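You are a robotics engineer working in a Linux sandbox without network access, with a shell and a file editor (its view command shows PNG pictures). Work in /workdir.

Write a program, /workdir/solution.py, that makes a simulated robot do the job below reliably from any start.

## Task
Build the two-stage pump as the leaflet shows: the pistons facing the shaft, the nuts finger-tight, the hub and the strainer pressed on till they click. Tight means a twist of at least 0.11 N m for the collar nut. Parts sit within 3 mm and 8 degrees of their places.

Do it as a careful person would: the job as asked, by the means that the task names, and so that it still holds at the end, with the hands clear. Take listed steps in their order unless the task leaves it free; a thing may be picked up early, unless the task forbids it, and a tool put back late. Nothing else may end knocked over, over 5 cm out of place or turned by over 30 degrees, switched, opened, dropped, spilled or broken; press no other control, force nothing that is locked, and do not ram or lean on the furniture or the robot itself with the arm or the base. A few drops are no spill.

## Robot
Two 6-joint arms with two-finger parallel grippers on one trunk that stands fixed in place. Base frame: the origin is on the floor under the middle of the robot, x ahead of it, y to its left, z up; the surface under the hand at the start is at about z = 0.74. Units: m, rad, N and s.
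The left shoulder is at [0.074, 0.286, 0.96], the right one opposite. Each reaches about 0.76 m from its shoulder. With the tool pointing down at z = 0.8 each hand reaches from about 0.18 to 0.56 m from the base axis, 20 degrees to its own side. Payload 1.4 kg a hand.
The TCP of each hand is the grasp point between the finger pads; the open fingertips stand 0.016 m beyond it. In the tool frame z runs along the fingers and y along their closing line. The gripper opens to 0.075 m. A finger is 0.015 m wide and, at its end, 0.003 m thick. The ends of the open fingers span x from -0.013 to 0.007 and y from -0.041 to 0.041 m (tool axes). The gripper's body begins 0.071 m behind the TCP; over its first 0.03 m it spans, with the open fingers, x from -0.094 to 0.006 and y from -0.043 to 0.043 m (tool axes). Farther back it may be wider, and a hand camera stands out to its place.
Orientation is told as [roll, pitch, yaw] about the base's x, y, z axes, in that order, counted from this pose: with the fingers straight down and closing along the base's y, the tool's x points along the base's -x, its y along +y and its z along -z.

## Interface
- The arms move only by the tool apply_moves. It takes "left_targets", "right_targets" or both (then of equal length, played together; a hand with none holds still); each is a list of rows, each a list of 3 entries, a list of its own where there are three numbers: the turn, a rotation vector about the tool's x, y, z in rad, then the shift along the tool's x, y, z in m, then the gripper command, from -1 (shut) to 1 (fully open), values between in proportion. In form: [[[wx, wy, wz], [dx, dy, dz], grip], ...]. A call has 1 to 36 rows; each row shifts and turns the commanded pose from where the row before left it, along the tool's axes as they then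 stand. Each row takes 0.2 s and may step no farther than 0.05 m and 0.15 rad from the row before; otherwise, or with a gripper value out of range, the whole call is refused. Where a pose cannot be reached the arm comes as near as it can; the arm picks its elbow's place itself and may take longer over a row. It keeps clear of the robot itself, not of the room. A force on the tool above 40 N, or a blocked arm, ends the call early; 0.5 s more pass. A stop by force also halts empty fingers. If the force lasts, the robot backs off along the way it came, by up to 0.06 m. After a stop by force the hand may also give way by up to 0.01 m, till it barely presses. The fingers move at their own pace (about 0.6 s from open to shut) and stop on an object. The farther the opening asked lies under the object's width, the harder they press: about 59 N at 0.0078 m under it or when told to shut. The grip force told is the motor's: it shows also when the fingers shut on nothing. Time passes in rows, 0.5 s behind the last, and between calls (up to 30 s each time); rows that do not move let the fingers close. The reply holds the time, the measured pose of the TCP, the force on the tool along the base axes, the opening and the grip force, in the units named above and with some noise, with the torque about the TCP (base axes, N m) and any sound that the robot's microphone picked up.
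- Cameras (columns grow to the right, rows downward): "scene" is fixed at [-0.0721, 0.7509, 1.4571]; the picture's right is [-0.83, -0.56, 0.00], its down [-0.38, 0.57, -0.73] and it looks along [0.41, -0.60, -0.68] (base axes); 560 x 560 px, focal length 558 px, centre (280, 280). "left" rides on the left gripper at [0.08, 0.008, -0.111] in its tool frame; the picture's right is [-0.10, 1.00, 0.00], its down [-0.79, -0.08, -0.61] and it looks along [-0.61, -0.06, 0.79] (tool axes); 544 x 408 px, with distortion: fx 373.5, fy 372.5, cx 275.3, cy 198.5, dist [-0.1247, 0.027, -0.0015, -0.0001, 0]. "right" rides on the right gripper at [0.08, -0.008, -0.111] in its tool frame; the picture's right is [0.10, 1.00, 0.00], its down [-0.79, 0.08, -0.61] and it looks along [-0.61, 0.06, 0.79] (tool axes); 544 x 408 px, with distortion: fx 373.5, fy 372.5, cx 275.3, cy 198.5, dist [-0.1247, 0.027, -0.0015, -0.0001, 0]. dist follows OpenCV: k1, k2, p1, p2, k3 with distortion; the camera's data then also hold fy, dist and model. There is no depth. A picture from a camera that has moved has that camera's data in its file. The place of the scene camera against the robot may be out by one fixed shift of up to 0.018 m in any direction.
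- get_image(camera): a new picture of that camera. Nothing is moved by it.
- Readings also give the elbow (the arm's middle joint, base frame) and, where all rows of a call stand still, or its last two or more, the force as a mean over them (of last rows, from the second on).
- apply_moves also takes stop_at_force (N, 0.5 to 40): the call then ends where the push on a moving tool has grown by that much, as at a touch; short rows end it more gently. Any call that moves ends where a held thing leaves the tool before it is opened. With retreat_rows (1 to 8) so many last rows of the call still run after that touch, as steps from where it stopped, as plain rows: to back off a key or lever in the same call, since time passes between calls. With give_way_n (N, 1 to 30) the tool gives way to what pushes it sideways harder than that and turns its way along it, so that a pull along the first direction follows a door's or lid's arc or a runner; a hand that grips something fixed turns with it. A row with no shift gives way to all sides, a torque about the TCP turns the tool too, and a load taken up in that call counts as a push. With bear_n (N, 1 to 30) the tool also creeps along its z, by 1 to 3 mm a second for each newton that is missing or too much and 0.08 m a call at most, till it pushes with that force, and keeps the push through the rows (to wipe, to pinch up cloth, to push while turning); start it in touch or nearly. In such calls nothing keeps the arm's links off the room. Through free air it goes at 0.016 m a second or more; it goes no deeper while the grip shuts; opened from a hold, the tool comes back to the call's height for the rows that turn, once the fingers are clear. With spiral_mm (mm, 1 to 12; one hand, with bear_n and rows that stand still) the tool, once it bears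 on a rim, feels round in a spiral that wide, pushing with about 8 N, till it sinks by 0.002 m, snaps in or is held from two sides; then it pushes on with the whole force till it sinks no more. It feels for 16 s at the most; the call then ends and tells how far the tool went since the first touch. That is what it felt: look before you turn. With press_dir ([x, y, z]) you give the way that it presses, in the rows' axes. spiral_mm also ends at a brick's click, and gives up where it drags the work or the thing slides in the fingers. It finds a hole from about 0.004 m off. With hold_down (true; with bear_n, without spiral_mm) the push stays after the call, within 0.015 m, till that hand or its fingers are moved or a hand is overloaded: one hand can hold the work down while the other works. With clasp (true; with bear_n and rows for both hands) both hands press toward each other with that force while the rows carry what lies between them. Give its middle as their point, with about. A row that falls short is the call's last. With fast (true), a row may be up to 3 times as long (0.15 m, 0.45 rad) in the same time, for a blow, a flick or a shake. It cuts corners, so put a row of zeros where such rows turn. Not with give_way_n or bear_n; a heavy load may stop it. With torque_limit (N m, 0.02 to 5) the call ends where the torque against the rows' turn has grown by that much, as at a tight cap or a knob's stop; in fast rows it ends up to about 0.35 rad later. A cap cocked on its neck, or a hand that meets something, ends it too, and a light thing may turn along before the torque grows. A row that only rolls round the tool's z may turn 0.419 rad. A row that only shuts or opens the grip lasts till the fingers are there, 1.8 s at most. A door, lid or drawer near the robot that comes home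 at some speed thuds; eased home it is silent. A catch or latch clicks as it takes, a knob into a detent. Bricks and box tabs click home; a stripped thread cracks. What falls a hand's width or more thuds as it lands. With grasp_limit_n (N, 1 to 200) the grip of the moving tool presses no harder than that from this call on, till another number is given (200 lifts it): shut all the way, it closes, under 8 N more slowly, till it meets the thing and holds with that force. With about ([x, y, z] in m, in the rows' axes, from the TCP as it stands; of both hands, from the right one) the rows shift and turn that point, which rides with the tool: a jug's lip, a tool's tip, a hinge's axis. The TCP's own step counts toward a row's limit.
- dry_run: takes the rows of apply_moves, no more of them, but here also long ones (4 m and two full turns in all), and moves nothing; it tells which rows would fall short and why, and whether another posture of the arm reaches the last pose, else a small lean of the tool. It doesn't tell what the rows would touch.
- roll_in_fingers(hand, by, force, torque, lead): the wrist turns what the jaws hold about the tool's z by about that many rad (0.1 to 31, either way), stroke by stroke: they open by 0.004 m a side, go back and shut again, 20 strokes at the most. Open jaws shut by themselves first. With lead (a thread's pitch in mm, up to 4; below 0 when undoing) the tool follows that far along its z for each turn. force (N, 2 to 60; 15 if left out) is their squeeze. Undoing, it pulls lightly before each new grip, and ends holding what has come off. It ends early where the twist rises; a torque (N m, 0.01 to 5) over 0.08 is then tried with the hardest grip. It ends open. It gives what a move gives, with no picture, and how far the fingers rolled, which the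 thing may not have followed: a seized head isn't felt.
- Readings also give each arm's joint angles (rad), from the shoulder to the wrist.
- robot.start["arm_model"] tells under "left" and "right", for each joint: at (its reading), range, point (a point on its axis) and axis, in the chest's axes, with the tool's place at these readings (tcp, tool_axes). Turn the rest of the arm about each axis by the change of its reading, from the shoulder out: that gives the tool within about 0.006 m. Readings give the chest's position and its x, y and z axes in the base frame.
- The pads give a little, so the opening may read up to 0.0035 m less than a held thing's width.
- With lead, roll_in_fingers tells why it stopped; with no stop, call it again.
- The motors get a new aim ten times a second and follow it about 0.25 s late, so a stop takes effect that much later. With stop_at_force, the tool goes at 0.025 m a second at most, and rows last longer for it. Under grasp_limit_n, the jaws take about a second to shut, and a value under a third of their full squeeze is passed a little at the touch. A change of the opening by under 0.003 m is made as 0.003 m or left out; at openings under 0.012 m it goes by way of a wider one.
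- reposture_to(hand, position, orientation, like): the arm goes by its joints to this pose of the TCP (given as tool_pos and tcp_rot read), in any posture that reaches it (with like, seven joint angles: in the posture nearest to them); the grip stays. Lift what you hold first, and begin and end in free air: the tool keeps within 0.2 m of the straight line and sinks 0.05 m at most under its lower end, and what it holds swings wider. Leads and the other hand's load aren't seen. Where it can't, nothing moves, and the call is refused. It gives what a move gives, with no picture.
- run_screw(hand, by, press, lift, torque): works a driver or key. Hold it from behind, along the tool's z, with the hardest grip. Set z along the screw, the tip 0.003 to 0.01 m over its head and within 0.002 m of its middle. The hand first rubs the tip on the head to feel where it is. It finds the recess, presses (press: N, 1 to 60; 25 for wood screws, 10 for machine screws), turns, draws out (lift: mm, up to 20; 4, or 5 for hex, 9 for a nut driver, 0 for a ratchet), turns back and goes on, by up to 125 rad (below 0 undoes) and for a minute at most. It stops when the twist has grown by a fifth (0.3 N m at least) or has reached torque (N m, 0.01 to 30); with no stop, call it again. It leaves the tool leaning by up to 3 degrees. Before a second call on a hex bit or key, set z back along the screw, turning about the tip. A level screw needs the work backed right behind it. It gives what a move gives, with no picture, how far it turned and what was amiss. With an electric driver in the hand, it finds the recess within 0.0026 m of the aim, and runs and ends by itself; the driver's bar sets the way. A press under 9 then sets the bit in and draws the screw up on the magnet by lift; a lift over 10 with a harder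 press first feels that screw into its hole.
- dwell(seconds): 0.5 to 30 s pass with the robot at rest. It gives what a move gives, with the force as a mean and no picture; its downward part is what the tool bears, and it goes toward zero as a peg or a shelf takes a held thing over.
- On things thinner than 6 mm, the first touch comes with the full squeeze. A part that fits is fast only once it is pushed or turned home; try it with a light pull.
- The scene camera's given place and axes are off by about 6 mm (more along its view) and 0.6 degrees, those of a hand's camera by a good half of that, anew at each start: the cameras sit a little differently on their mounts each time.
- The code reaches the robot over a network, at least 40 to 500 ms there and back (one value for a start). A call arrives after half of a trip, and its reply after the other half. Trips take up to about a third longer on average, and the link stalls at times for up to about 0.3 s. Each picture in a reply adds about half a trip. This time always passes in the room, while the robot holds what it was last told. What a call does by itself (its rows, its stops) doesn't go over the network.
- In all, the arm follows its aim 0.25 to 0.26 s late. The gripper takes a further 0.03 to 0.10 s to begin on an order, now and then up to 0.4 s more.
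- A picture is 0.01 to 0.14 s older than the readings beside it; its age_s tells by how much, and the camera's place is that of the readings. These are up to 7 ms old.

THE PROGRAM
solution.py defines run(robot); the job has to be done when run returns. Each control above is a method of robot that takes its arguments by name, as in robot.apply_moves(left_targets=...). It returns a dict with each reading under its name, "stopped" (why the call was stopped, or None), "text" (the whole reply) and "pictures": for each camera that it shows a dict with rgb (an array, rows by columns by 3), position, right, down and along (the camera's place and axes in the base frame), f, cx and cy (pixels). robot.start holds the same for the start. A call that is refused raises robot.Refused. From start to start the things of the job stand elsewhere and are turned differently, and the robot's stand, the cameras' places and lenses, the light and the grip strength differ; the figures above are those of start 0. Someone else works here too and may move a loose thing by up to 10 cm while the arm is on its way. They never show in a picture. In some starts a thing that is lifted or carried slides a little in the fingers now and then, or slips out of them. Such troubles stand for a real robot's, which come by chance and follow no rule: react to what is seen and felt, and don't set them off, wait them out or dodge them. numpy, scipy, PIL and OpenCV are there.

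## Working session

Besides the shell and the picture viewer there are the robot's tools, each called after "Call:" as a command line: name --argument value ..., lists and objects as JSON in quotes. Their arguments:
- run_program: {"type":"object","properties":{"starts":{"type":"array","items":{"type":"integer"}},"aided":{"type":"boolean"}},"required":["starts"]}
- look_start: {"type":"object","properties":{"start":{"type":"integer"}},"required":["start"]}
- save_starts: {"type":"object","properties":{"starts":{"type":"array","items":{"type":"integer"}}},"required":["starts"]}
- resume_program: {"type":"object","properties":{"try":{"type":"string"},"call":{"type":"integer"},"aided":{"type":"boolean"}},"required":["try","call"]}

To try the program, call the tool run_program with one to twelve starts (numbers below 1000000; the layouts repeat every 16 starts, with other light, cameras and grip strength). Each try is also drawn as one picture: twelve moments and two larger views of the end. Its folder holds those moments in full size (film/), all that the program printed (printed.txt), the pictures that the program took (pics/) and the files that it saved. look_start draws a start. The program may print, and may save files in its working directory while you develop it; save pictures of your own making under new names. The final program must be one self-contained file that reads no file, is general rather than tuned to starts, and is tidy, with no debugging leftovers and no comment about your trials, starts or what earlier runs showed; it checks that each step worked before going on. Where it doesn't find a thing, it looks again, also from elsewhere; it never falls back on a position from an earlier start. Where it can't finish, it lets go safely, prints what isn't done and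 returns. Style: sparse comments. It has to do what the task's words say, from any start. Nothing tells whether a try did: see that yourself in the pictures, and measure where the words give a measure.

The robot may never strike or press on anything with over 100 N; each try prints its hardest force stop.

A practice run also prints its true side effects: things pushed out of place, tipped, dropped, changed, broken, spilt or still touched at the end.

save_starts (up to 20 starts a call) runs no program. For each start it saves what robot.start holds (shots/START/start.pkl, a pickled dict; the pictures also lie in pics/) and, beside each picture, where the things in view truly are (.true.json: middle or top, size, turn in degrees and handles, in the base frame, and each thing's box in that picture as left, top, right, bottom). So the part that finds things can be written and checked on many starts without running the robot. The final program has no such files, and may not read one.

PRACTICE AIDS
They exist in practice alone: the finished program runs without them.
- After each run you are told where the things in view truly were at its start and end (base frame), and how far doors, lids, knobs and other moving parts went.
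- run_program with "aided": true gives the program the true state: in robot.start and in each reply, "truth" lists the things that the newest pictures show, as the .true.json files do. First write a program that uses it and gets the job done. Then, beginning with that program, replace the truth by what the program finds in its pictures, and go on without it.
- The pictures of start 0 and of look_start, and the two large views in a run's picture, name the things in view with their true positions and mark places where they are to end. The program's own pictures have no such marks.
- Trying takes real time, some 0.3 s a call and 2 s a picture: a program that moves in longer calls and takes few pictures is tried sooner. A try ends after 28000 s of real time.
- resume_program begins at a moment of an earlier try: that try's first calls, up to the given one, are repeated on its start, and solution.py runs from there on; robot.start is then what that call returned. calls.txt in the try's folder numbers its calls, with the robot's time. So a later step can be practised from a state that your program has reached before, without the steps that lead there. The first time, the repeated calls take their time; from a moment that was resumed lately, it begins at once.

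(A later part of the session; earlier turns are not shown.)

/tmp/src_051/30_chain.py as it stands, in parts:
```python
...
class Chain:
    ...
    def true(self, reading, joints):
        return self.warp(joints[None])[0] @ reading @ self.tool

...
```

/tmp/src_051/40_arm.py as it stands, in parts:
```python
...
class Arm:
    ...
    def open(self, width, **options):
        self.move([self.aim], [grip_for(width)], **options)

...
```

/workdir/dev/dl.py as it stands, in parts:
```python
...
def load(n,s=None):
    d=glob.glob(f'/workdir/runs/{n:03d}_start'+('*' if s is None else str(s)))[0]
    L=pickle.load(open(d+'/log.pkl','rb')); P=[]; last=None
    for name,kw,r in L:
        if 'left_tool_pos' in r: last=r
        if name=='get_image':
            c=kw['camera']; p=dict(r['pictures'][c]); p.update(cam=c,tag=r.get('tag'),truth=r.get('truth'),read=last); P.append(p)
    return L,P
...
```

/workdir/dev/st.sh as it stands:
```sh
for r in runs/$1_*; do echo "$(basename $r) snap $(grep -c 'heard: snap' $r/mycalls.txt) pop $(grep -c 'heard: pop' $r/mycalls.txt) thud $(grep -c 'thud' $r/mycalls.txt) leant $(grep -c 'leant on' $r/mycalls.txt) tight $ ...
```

```bash
cd /workdir; bash dev/st.sh 051 | tail -15; echo; head -c 7000 runs/051_start108/log.txt
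```

```text
051_start103 snap 2 pop 0 thud 0 leant 0 tight 3 spirals 0 mesh 0 trouble 0 search 0 missing 0 survey 71 real 1724 s sim 1.25e+03 rss 222 max 222 
051_start104 snap 2 pop 0 thud 0 leant 0 tight 3 spirals 1 mesh 0 trouble 1 search 1 missing 1 survey 77 real 1887 s sim 1.41e+03 rss 248 max 248 
051_start105 snap 2 pop 0 thud 0 leant 0 tight 3 spirals 0 mesh 0 trouble 2 search 3 missing 1 survey 74 real 1785 s sim 1.34e+03 rss 247 max 246 
051_start106 snap 2 pop 0 thud 0 leant 0 tight 3 spirals 0 mesh 0 trouble 0 search 0 missing 0 survey 74 real 1724 s sim 1.31e+03 rss 218 max 218 
051_start107 snap 2 pop 0 thud 0 leant 0 tight 3 spirals 1 mesh 0 trouble 1 search 0 missing 0 survey 71 real 1529 s sim 1.17e+03 rss 224 max 223 
051_start108 snap 0 pop 0 thud 0 leant 0 tight 0 spirals 0 mesh 0 trouble 0 search 9 missing 0 survey 69  
051_start109 snap 2 pop 0 thud 0 leant 0 tight 3 spirals 1 mesh 1 trouble 0 search 0 missing 1 survey 86 real 1739 s sim 1.25e+03 rss 219 max 219 
051_start110 snap 2 pop 0 thud 0 leant 0 tight 3 spirals 0 mesh 0 trouble 0 search 0 missing 0 survey 66 real 1484 s sim 1.15e+03 rss 222 max 222 
051_start111 snap 2 pop 0 thud 0 leant 0 tight 3 spirals 0 mesh 0 trouble 3 search 1 missing 0 survey 73 real 1809 s sim 1.37e+03 rss 234 max 234 
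051_start112 snap 2 pop 0 thud 0 leant 0 tight 3 spirals 1 mesh 0 trouble 0 search 1 missing 0 survey 66 real 1735 s sim 1.43e+03 rss 231 max 231 
051_start113 snap 2 pop 0 thud 0 leant 0 tight 3 spirals 0 mesh 0 trouble 0 search 0 missing 0 survey 68 real 1590 s sim 1.22e+03 rss 221 max 220 
051_start114 snap 2 pop 0 thud 0 leant 0 tight 3 spirals 3 mesh 0 trouble 2 search 1 missing 0 survey 73 real 1748 s sim 1.32e+03 rss 252 max 252 

   6 mount left 0.606 [0.1 -0.1 1.5 0.8 0.3 2.0]
  14 mount right 0.511 [3.1 0.7 -2.0 4.2 0.6 -5.3]
  18 first sight left 0.634 [0.483 0.010 0.726 -0.001 0.080 0.007]
  20 pump left 0.594 [3.0 -2.0 0.8 -8.5 4.5 -7.7]
  22 pump left 0.637 [1.3 2.1 2.2 -0.2 4.9 2.8]
  24 pump left 0.65 [1.5 -1.5 3.9 2.5 -1.4 -2.1]
  26 pump left 0.609 [1.6 0.2 0.8 -4.6 1.0 -2.5]
  28 pump left 0.667 [-1.4 -0.0 1.0 1.0 6.6 -2.8]
  30 pump left 0.614 [-1.3 -0.7 -0.1 -0.4 3.6 -1.3]
  32 pump left 0.646 [1.127 -0.526 0.940 1.105 0.682 0.927]
  35 first sight right 0.658 [0.497 0.009 0.739 0.034 0.005 -0.002]
  37 pump right 0.668 [0.6 0.8 0.4 1.3 7.2 5.2]
  39 pump right 0.654 [-0.7 -1.2 -0.1 -6.0 -3.7 8.7]
  41 pump right 0.655 [-0.3 0.2 1.5 1.1 -6.0 -0.2]
  43 pump right 0.622 [-1.1 1.1 0.0 2.7 -3.5 -2.2]
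  45 pump right 0.612 [2.4 -0.6 0.1 5.9 5.4 6.0]
  47 pump right 0.622 [1.5 -1.4 -0.7 2.4 12.9 -0.3]
  49 pump right 0.63 [-0.9 1.4 1.0 -5.4 0.4 0.0]
  49 pump at [0.508 -0.015 0.740 0.000 0.000 -0.031] [35.5 0.3 4.7 -73.6 33.4 -0.8 -27.1 8.0 -4.6 -16.1 -0.0 -1.3 6.6 8.9 -13.5 -5.7 -0.3 -0.1 1.3 -0.6 -1.0 -0.1] [-23.6 -8.2 16.0 1.9 32.8 1.6 -12.2 17.0 -13.5 -3.3 0.0 1.3 3.6 -2.8 -1.3 -3.8 -0.4 0.2 0.8 -1.8 6.4 0.0]
  49 STATE cal real 110 s sim 86.2 rss 174 max 196
  49   pump 0.631 627 [-0.5 0.8 0.7 -3.7 0.9 0.1] [0.4 0.4 0.4 3.0 2.6 2.2]
  49   pump 0.613 739 [1.2 -0.5 -0.9 3.0 -1.2 3.0] [0.9 0.7 0.8 3.4 3.1 3.0]
  49   pump 0.655 588 [-0.8 -0.6 0.3 2.7 -3.2 -1.2] [0.4 0.3 0.4 2.3 3.1 2.1]
  49   pump 0.669 550 [0.0 0.1 -0.2 -1.4 3.0 -1.6] [0.4 0.3 0.4 2.1 3.1 2.3]
  49   pump 0.646 568 [0.570 -0.255 0.461 0.773 0.295 0.798] [0.4 0.3 0.4 2.3 3.1 2.4]
  49   pump 0.671 699 [-0.4 0.1 0.4 0.3 0.8 -2.5] [0.6 0.7 0.8 2.7 3.5 2.4]
  49   pump 0.65 585 [-0.005 0.160 -0.180 1.162 1.054 1.441] [0.4 0.4 0.4 3.2 2.6 2.3]
  49   pump 0.595 583 [-0.2 -0.2 -0.3 -0.8 -1.7 -2.8] [0.4 0.4 0.5 2.8 2.7 2.6]
  49 views 11 0.0382 0.0453
  69 ('gear board', 5.0) ('eccentric bearing', 4.5) ('shaft bearing', 4.1) ('piston element', 3.7) ('bearing carrier', 3.7) ('collar nut', 3.3) ('port plate', 3.0) ('collar nut', 3.0) ('idler gear', 2.9) ('drive shaft', 2.5) ('piston element', 2.4) ('drive spider', 2.2) ('collar nut', 1.9) ('suction strainer', 1.8) ('coupling hub', 1.2) ('piston element', 1.2) ('bronze spacer', 1.0)
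  69 STATE survey real 241 s sim 163 rss 211 max 210
  69 idler gear right 7.83 False tool [0.0 -31.2] [0.663 -0.036 0.761] 12
  71   seen  [0.000 0.000 0.000 0.000 0.000 0.000]
  71   part 0.00848 0.00565 257 [-1.8 -1.4 -0.0 -0.0 0.0 8.7]
  71 SEARCH idler gear [0.663 -0.036 0.761]
  71 views 6 0.00657 0
  71   draw in [0.0 0.0 0.0 80.5 -183.1 -0.0] [0.194 0.194 -0.038] [0.314 0.314]
  75   pump 0.633 656 [0.2 0.9 -0.9 1.5 4.5 3.0] [0.7 0.4 0.6 3.1 3.6 2.9]
  77   pump 0.634 342 [-0.5 -1.9 1.0 -4.1 -0.5 -1.5] [0.7 0.5 0.7 3.1 4.2 3.2]
  79 idler gear right 4.08 False tool [10.6 -35.1] [0.658 -0.191 0.760] 12
  81   seen  [0.000 0.000 0.000 0.000 0.000 0.000]
  81   part 0.0597 0.0433 265 [-1.2 -2.2 -0.3 5.2 7.3 0.1]
  81 SEARCH idler gear [0.658 -0.191 0.760]
  81 views 5 0.00717 0
  81   draw in [-19.7 -3.2 0.0 0.0 0.0 0.0] [0.221 0.221 0.031] [0.454 0.328]
  84 idler gear right 3.97 False tool [12.2 -34.0] [0.657 -0.252 0.761] 12
  86   seen idler gear [0.000 0.000 0.000 0.000 0.000 0.000]
  86 SEARCH idler gear [0.657 -0.252 0.761]
  86 views 4 0.00533 0
  88 idler gear right 4.32 False tool [9.1 -32.2] [0.658 -0.278 0.761] 12
  90   seen drive spider idler gear [-1.6 0.3 0.0 0.0 0.0 0.0]
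  90 SEARCH idler gear [0.656 -0.278 0.761]
  90 views 4 0.00377 0
  90   draw in [0.0 0.0 0.0 3.3 -200.0 -0.0] [0.225 0.225 0.012] [0.661 0.573]
  94 idler gear right 4.71 False tool [14.8 -33.7] [0.657 -0.333 0.760] 12
  96   seen drive spider idler gear [-0.5 -1.8 0.0 0.0 0.0 0.0]
  96 SEARCH idler gear [0.657 -0.335 0.760]
  96 idler gear right 5.12 False tool [11.1 -28.2] [0.656 -0.360 0.762] 12
  98   seen drive spider [0.296 0.131 0.000 0.000 0.000 0.000]
  98   part 0.0837 0.0632 256 [-2.7 0.4 -1.4 19.8 -45.3 -36.9]
  98 SEARCH idler gear [0.656 -0.360 0.762]
  98 views 4 0.000231 0
  98   draw in [0.0 0.0 0.0 -23.3 -198.6 -0.0] [0.224 0.224 -0.015] [0.675 0.578]
 103 idler gear right 5.25 False tool [15.5 -31.3] [0.656 -0.395 0.761] 12
 105   seen  [0.000 0.000 0.000 0.000 0.000 0.000]
 105   part 0.0609 0.0398 262 [-2.4 -4.3 -0.7 -65.3 -115.6 -19.4]
 105 SEARCH idler gear [0.656 -0.395 0.761]
 105 views 4 0.0112 0
 105   draw in [0.0 0.0 0.0 -35.3 -196.9 0.0] [0.225 0.225 0.010] [0.661 0.574]
 114 idler gear right 7.5 False tool [23.0 -34.6] [0.656 -0.485 0.761] 12
 116   seen  [0.000 0.000 0.000 0.000 0.000 0.000]
 116   part 0.105 0.0949 256 [-1.4 0.6 -0.3 68.0 -48.7 -150.1]
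 116 SEARCH idler gear [0.656 -0.485 0.761]
 116 views 4 0.0475 0.0408
 116   draw in [0.0 0.0 0.0 -63.1 -189.8 0.0] [0.011 0.011 -1.000] [0.526 0.452]
 126 idler gear right 24.4 False tool [30.9 -15.3] [0.655 -0.561 0.760] 34.5
 128   seen idler gear [0.000 0.000 0.000 0.000 0.000 0.000]
 128 SEARCH idler gear [0.655 -0.561 0.760]
 128 views 5 0.111 0.119
 128   draw in [0.0 0.0 0.0 -79.9 -183.3 -0.0] [-0.004 -0.004 -1.000] [0.560 0.498]
 139 views 5 0.0363 0.0417
 149 views 21 0.0718 0.142
 168   pump 0.658 323 [-1.1 0.1 -1.1 0.9 -3.4 1.2] [1.0 1.0 1.2 4.8 5.0 3.5]
 170   pump 0.626 612 [0.3 0.9 0.5 1.3 0.3 4.6] [0.5 0.4 0.5 2.3 3.3 2.6]
 172   pump 0.611 659 [-0.4 0.3 0.5 -0.5 1.6 -3.6] [0.6 0.4 0.6 2.9 3.3 2.4]
 184   pump 0.598 293 [-1.1 1.4 -1.2 -3.8 2.6 1.8] [2.0 1.1 1.9 5.5 6.1 5.9]
 192   pump 0.623 691 [0.1 0.2 0.1 -4.1 -0.3 -2.1] [0.4 0.4 0.4 2.7 2.5 2.3]
 194   pump 0.637 470 [1.3 -0.5 -0.7 1.7 0.3 0.2] [0.6 0.7 1.0 3.3 4.3 2.7]
 194 views 20 0.0838 0.152
 211   pump 0.623 561 [-0.1 -0.6 -1.8 -4.6 -3.7 -4.1] [0.7 0.6 1.0 3.5 3.4 2.6]
 213   pump 0.594 708 [1.7 1.2 -0.9 -1.0 2.4 -0.3] [0.6 0.4 0.5 2.8 2.9 2.3]
 215   pump 0.656 506 [0.4 0.3 -0.4 -7.5 3.3 -2.9] [0.8 0.9 1.4 3.8 4.0 3.0]
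 224   pump 0.627 472 [-0.4 0.8 -2.1 -1.7 -1.1 -0.5] [1.2 0.7 1.4 4.7 4.6 3.7]
 230   pump 0.609 465 [-0.253 -0.830 0.761 0.293 -0.971 1.113] [0.7 0.4 0.7 2.9 3.8 3.1]
 234   pump 0.639 597 [-0.9 1.1 -0.4 1.2 -1.7 0.9] [0.4 0.4 0.4 2.5 2.9 2.0]
```

```bash
cd /workdir; wc -l src/*; ls runs/051_start108; cat runs/051_start108/printed.txt | tail -5
```

```text
   114 src/00_base.py
   210 src/10_shape.py
   190 src/20_view.py
   114 src/25_parts.py
   131 src/30_chain.py
   306 src/40_arm.py
   314 src/50_scene.py
   261 src/55_detect.py
   299 src/60_plan.py
   254 src/70_survey.py
   401 src/75_handle.py
   122 src/77_nuts.py
   170 src/80_job.py
  2886 total
calls.txt
film
film.png
log.txt
mycalls.txt
pics
printed.txt
solution.py
state_cal.pkl
state_survey.pkl
v
Stopped: no idler gear can be found. Not done: idler gear, drive shaft, port plate, eccentric bearing, piston element, piston element, piston element, bearing carrier, collar nut, collar nut, collar nut, shaft bearing, bronze spacer, coupling hub, suction strainer, drive spider.
```

View /workdir/runs/051_start108/film.png

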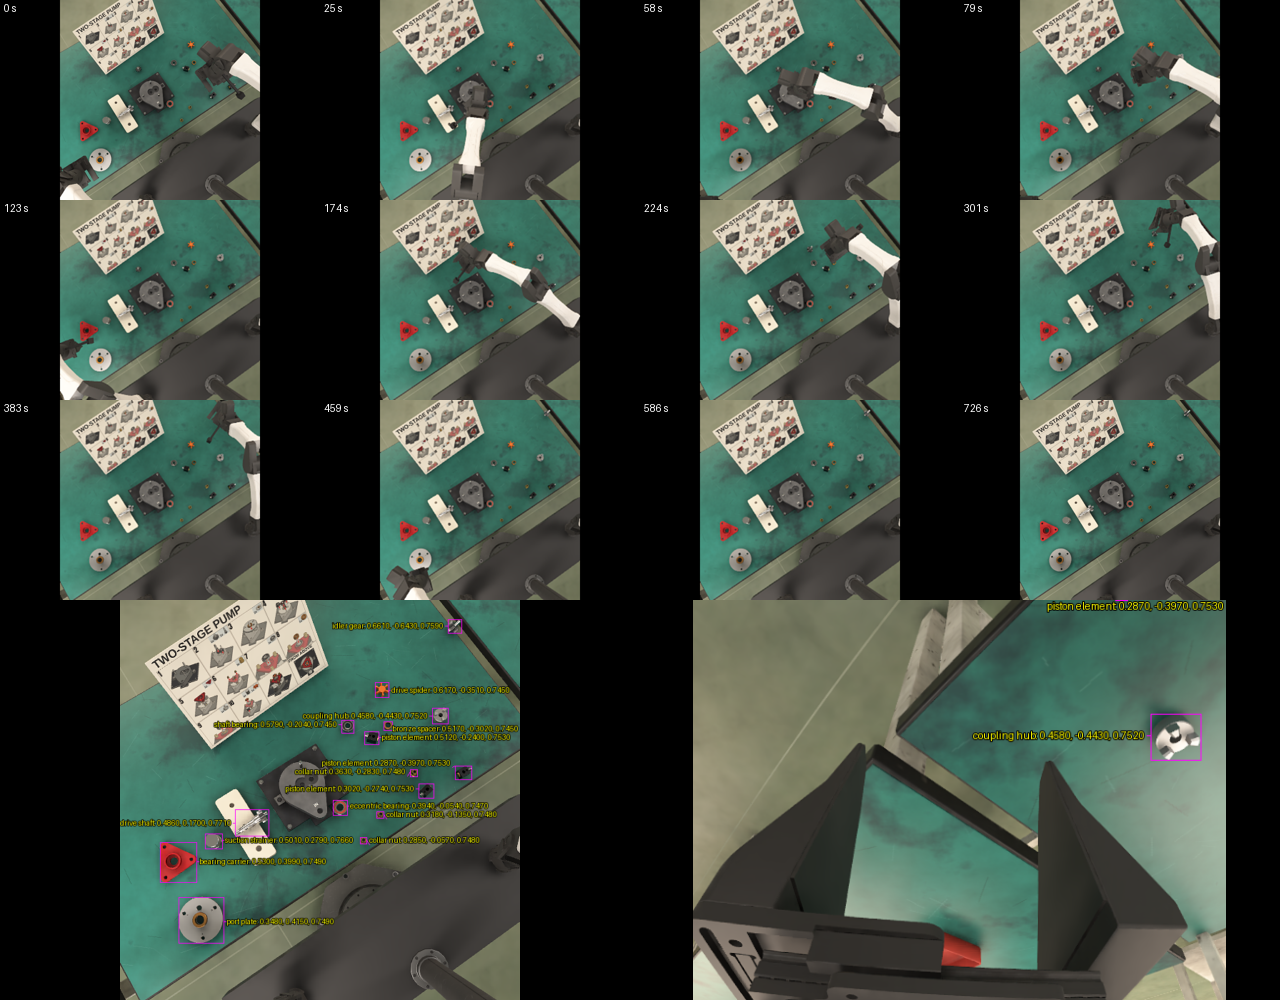

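```bash
cd /workdir; sed -n 60,135p runs/051_start108/calls.txt | cut -c1-150; python - <<'E'
import json
for s in (12,):
    d=json.load(open(f'shots/{s}/pics/000_scene.true.json'))
    for t in (d if isinstance(d,list) else d.get('things',d)):
        if 'idler' in str(t): print(t)
E
```

```text
60 138.6 s get_image
61 143.9 s apply_moves
62 143.9 s get_image
63 151.2 s apply_moves
64 155.2 s apply_moves
65 155.2 s get_image
66 158.6 s apply_moves
67 158.7 s get_image
68 163.1 s apply_moves
69 163.2 s get_image
70 174.4 s apply_moves
71 174.4 s get_image
72 177.1 s apply_moves
73 184.9 s apply_moves
74 187.4 s apply_moves
75 187.5 s get_image
76 197.7 s apply_moves
77 197.8 s get_image
78 203.3 s apply_moves
79 203.4 s get_image
80 212.1 s apply_moves
81 212.2 s get_image
82 216.4 s apply_moves
83 224.2 s apply_moves
84 224.2 s get_image
85 235.0 s apply_moves
86 235.0 s get_image
87 239.9 s apply_moves
88 240.0 s get_image
89 247.1 s apply_moves
90 247.2 s get_image
91 251.4 s apply_moves
92 259.1 s apply_moves
93 260.1 s apply_moves
94 260.2 s get_image
95 270.4 s apply_moves
96 270.5 s get_image
97 277.4 s apply_moves
98 277.5 s get_image
99 280.5 s apply_moves
100 285.7 s apply_moves
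101 285.7 s get_image
102 291.2 s apply_moves
103 291.3 s get_image
104 301.1 s apply_moves
105 301.1 s get_image
106 304.0 s apply_moves
107 310.2 s apply_moves
108 310.2 s get_image
109 315.9 s apply_moves
110 315.9 s get_image
111 319.8 s apply_moves
112 319.9 s get_image
113 325.6 s apply_moves
114 325.7 s get_image
115 334.1 s apply_moves
116 334.1 s get_image
117 338.4 s apply_moves
118 346.2 s apply_moves
119 347.0 s apply_moves
120 347.0 s get_image
121 353.7 s apply_moves
122 353.8 s get_image
123 358.9 s apply_moves
124 358.9 s get_image
125 363.7 s apply_moves
126 363.8 s get_image
127 377.4 s apply_moves
128 377.4 s get_image
129 382.8 s apply_moves
130 389.6 s apply_moves
131 389.6 s get_image
132 393.3 s apply_moves
133 393.3 s get_image
134 399.5 s apply_moves
135 399.6 s get_image
{'name': 'idler gear', 'centre': [0.654, -0.015, 0.761], 'size': [0.036, 0.034, 0.042], 'yaw': -80.0, 'tilt': 0, 'foot_top_z': [0.74, 0.781], 'box': [374, 224, 394, 243]}
```

```bash
cd /workdir; ls runs/051_start108/pics | tr '\n' ' ' | head -c 2500; echo; sed -n 66,90p runs/051_start108/mycalls.txt | cut -c1-260; cat dev/vv.py
```

```text
000_left.json 000_left.png 000_right.json 000_right.png 000_scene.json 000_scene.png 002_left.json 002_left.png 004_left.json 004_left.png 006_left.json 006_left.png 009_left.json 009_left.png 012_right.json 012_right.png 014_right.json 014_right.png 016_right.json 016_right.png 018_right.json 018_right.png 021_left.json 021_left.png 024_left.json 024_left.png 026_left.json 026_left.png 029_left.json 029_left.png 031_left.json 031_left.png 034_left.json 034_left.png 036_left.json 036_left.png 039_left.json 039_left.png 043_right.json 043_right.png 046_right.json 046_right.png 048_right.json 048_right.png 051_right.json 051_right.png 053_right.json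 053_right.png 056_right.json 056_right.png 058_right.json 058_right.png 061_right.json 061_right.png 065_left.json 065_left.png 068_left.json 068_left.png 071_left.json 071_left.png 074_left.json 074_left.png 076_left.json 076_left.png 079_left.json 079_left.png 083_right.json 083_right.png 085_right.json 085_right.png 087_right.json 087_right.png 090_right.json 090_right.png 095_right.json 095_right.png 098_right.json 098_right.png 100_right.json 100_right.png 103_right.json 103_right.png 107_right.json 107_right.png 109_right.json 109_right.png 112_right.json 112_right.png 114_right.json 114_right.png 119_right.json 119_right.png 121_right.json 121_right.png 124_right.json 124_right.png 127_right.json 127_right.png 129_right.json 129_right.png 132_right.json 132_right.png 135_right.json 135_right.png 137_right.json 137_right.png 140_right.json 140_right.png 142_right.json 142_right.png 144_right.json 144_right.png 149_right.json 149_right.png 151_right.json 151_right.png 154_right.json 154_right.png 156_right.json 156_right.png 158_right.json 158_right.png 162_right.json 162_right.png 164_right.json 164_right.png 166_right.json 166_right.png 169_right.json 169_right.png 171_right.json 171_right.png 173_right.json 173_right.png 175_right.json 175_right.png 177_right.json 177_right.png 180_right.json 180_right.png 182_right.json 182_right.png 185_left.json 185_left.png 188_left.json 188_left.png 190_left.json 190_left.png 192_left.json 192_left.png 194_left.json 194_left.png 196_left.json 196_left.png 199_left.json 199_left.png 201_left.json 201_left.png 203_left.json 203_left.png 205_left.json 205_left.png 207_left.json 207_left.png 212_right.json 212_right.png 214_right.json 214_right.png 216_right.json 216_right.png 218_right.json 218_right.png 220_right.json 220_right.png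 223_right.json 223_right.png 225_righ
44 apply_moves right rows 17 {} cpu 0.14 wall 2.48 sim 4.2 | [0.4333, -0.1441, 0.9673] [0.1, 0.6, -0.1] [-0.02, -0.02, 0.0] op 0.0 |  
      lead [-0.6 0.6 1.3 3.4 1.7 8.4]
45 get_image  rows 0 {'camera': 'right'} cpu 0.00 wall 2.88 sim 0.0 | None None None op None |  
46 apply_moves right rows 13 {} cpu 0.14 wall 2.13 sim 3.4 | [0.4856, -0.0313, 0.8993] [-2.2, -0.9, -1.5] [0.02, -0.01, -0.03] op 0.0 |  
      lead [1.7 0.2 -1.1 -7.7 -3.3 4.0]
47 get_image  rows 0 {'camera': 'right'} cpu 0.00 wall 1.38 sim 0.0 | None None None op None |  
48 apply_moves right rows 16 {} cpu 0.13 wall 2.30 sim 4.0 | [0.4616, -0.0205, 0.8989] [-2.3, -2.2, -0.1] [0.02, 0.0, 0.02] op 0.0 |  
      lead [0.1 -2.0 -1.4 -0.7 2.3 -7.5]
49 get_image  rows 0 {'camera': 'right'} cpu 0.00 wall 2.46 sim 0.0 | None None None op None |  
50 apply_moves right rows 24 {} cpu 14.64 wall 10.54 sim 20.1 | [0.227, -0.521, 0.9573] [1.0, -1.9, 0.7] [0.01, 0.03, -0.01] op 0.0 |  
      lead [0.3 2.7 0.5 3.3 -2.8 -3.5]
51 apply_moves left rows 10 {} cpu 0.01 wall 1.94 sim 2.5 | [0.2185, 0.3963, 0.9118] [1.1, 0.4, -0.7] [0.0, 0.02, 0.0] op 0.0 |  
      lead [0.2 -0.9 -0.5 -4.8 0.2 -4.3]
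52 get_image  rows 0 {'camera': 'left'} cpu 0.00 wall 1.19 sim 0.0 | None None None op None |  
53 apply_moves left rows 20 {} cpu 1.70 wall 4.37 sim 6.4 | [0.4512, 0.5422, 0.8991] [-2.3, -0.6, 0.0] [-0.07, -0.01, 0.04] op 0.0 |  
      lead [2.0 3.1 -0.7 2.7 -0.1 -3.4]
54 get_image  rows 0 {'camera': 'left'} cpu 0.00 wall 2.55 sim 0.0 | None None None op None |  
55 apply_moves left rows 34 {} cpu 0.68 wall 5.51 sim 8.1 | [0.4379, 0.4115, 0.9075] [-2.2, -1.4, 0.0] [-0.01, -0.03, -0.03] op 0.0 |  
      lead [0.2 -0.5 -0.0 -4.2 -0.7 8.4]
56 get_image  rows 0 {'camera': 'left'} cpu 0.00 wall 2.36 sim 0.0 | None None None op None |  
57 apply_moves left rows 34 {} cpu 1.38 wall 6.49 sim 8.9 | [0.3683, 0.3943, 0.9014] [0.4, 0.3, 0.9] [-0.06, 0.02, -0.01] op 0.0 |  
      lead [0.4 -0.6 1.3 3.7 -4.5 -7.1]
58 get_image  rows 0 {'camera': 'left'} cpu 0.00 wall 2.49 sim 0.0 | None None None op None |  
59 apply_moves left rows 20 {} cpu 1.71 wall 3.57 sim 6.3 | [0.5214, 0.3132, 0.9039] [-3.6, -0.3, -0.2] [0.01, 0.01, -0.02] op 0.0 |  
      lead [0.6 1.2 -0.0 2.9 -0.4 11.6]
import sys; sys.path.insert(0,'/workdir/dev')
from dl import *
# usage: vv.py RUN[_start] name-substrings... [-r radius] [-n cols] [-s scale] [-c] (clean too)
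a=sys.argv[1:]; opt={'-r':0,'-n':3,'-s':0}
clean='-c' in a; a=[x for x in a if x!='-c']
for k in opt:
    if k in a: i=a.index(k); opt[k]=float(a[i+1]); del a[i:i+2]
d=sorted(glob.glob('/workdir/runs/%s*'%(a[0] if '_' in a[0] else '%03d_'%int(a[0]))))[0]
fs=[f for p in a[1:] for f in sorted(glob.glob(d+'/v/*')) if (('%04d_'%int(p.split(':')[0]) in f.split('/')[-1][:5] and p.partition(':')[2] in f) if p[0].isdigit() else p in f.split('/')[-1])]
ims=[]
for f in fs:
    v=pickle.load(open(f,'rb')); px=np.vstack(v['px']+[np.zeros((0,2))])
    if opt['-r']:
        r=opt['-r']; s=opt['-s'] or 210/r; c=(px.min(0)+px.max(0))/2 if len(px) else np.array([272,150]); im=crop(v['rgb'],c,r,s); q=(c+r-px)*s
    else:
        s=opt['-s'] or 1; im=cv2.resize(v['rgb'][:300],None,fx=s,fy=s,interpolation=cv2.INTER_CUBIC)[::-1,::-1].copy(); q=np.array(im.shape[1::-1])-1-((px+.5)*s-.5)
    if clean: ims.append(im.copy())
    for u in np.round(q).astype(int):
        if 0<=u[0]<im.shape[1] and 0<=u[1]<im.shape[0]: im[u[1]:u[1]+1+(s>2.5),u[0]:u[0]+1+(s>2.5)]=(255,255,0)
    cv2.putText(im,f.split('/')[-1][:-4],(3,12),0,.4,(255,80,255),1); ims.append(im)
mont(ims,int(opt['-n']),'/workdir/tmp/v.png'); print(len(ims))
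```

```bash
cd /workdir; ls runs/051_start108/v | sed -n 1,200p | tr '\n' ' ' | head -c 3000; echo; cat src/55_detect.py | head -0; python - <<'E'
import cv2, numpy as np, json, glob
d='runs/051_start108/pics/'
fs=sorted(glob.glob(d+'*_right.png'))
names=[f.split('/')[-1] for f in fs]
sel=[f for f in fs if 43<=int(f.split('/')[-1][:3])<=132]
ims=[]
for f in sel[:24]:
    im=cv2.imread(f)[::-1,::-1].copy()
    im=cv2.resize(im,None,fx=.6,fy=.6,interpolation=cv2.INTER_AREA)
    cv2.putText(im,f.split('/')[-1][:-4],(3,12),0,.4,(255,80,255),1); ims.append(im)
while len(ims)%5: ims.append(np.zeros_like(ims[0]))
cv2.imwrite('tmp/v.png',np.vstack([np.hstack(ims[i:i+5]) for i in range(0,len(ims),5)]))
E
```

```text
0049_0001_pump.pkl 0049_0002_pump.pkl 0049_0003_pump.pkl 0049_0004_pump.pkl 0049_0005_pump.pkl 0049_0006_pump.pkl 0049_0007_pump.pkl 0049_0008_pump.pkl 0052_0009_stock.pkl 0054_0010_stock.pkl 0056_0011_stock.pkl 0058_0012_stock.pkl 0060_0013_stock.pkl 0062_0014_stock.pkl 0065_0015_stock.pkl 0067_0016_stock.pkl 0069_0017_stock.pkl 0071_0018_stock.pkl 0071_0019_part.pkl 0075_0020_pump.pkl 0075_0021_stock.pkl 0077_0022_pump.pkl 0077_0023_stock.pkl 0079_0024_stock.pkl 0081_0025_stock.pkl 0081_0026_part.pkl 0084_0027_stock.pkl 0086_0028_stock.pkl 0088_0029_stock.pkl 0090_0030_stock.pkl 0094_0031_stock.pkl 0096_0032_stock.pkl 0098_0033_stock.pkl 0098_0034_part.pkl 0101_0035_stock.pkl 0103_0036_stock.pkl 0105_0037_stock.pkl 0105_0038_part.pkl 0108_0039_stock.pkl 0110_0040_stock.pkl 0112_0041_stock.pkl 0114_0042_stock.pkl 0116_0043_stock.pkl 0116_0044_part.pkl 0120_0045_stock.pkl 0122_0046_stock.pkl 0124_0047_stock.pkl 0126_0048_stock.pkl 0128_0049_stock.pkl 0131_0050_stock.pkl 0133_0051_stock.pkl 0135_0052_stock.pkl 0137_0053_stock.pkl 0139_0054_stock.pkl 0141_0055_stock.pkl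 0143_0056_stock.pkl 0145_0057_stock.pkl 0147_0058_stock.pkl 0149_0059_stock.pkl 0152_0060_stock.pkl 0154_0061_stock.pkl 0156_0062_stock.pkl 0158_0063_stock.pkl 0160_0064_stock.pkl 0162_0065_stock.pkl 0164_0066_stock.pkl 0166_0067_stock.pkl 0168_0068_pump.pkl 0168_0069_stock.pkl 0170_0070_pump.pkl 0170_0071_stock.pkl 0172_0072_pump.pkl 0172_0073_stock.pkl 0176_0074_stock.pkl 0178_0075_stock.pkl 0180_0076_stock.pkl 0182_0077_stock.pkl 0184_0078_pump.pkl 0184_0079_stock.pkl 0186_0080_stock.pkl 0188_0081_stock.pkl 0190_0082_stock.pkl 0192_0083_pump.pkl 0192_0084_stock.pkl 0194_0085_pump.pkl 0194_0086_stock.pkl 0197_0087_stock.pkl 0199_0088_stock.pkl 0201_0089_stock.pkl 0203_0090_stock.pkl 0205_0091_stock.pkl 0207_0092_stock.pkl 0209_0093_stock.pkl 0211_0094_pump.pkl 0211_0095_stock.pkl 0213_0096_pump.pkl 0213_0097_stock.pkl 0215_0098_pump.pkl 0215_0099_stock.pkl 0218_0100_stock.pkl 0220_0101_stock.pkl 0222_0102_stock.pkl 0224_0103_pump.pkl 0224_0104_stock.pkl 0226_0105_stock.pkl 0228_0106_stock.pkl 0230_0107_pump.pkl 0230_0108_stock.pkl 0232_0109_stock.pkl 0234_0110_pump.pkl 0234_0111_stock.pkl 0236_0112_stock.pkl 
```

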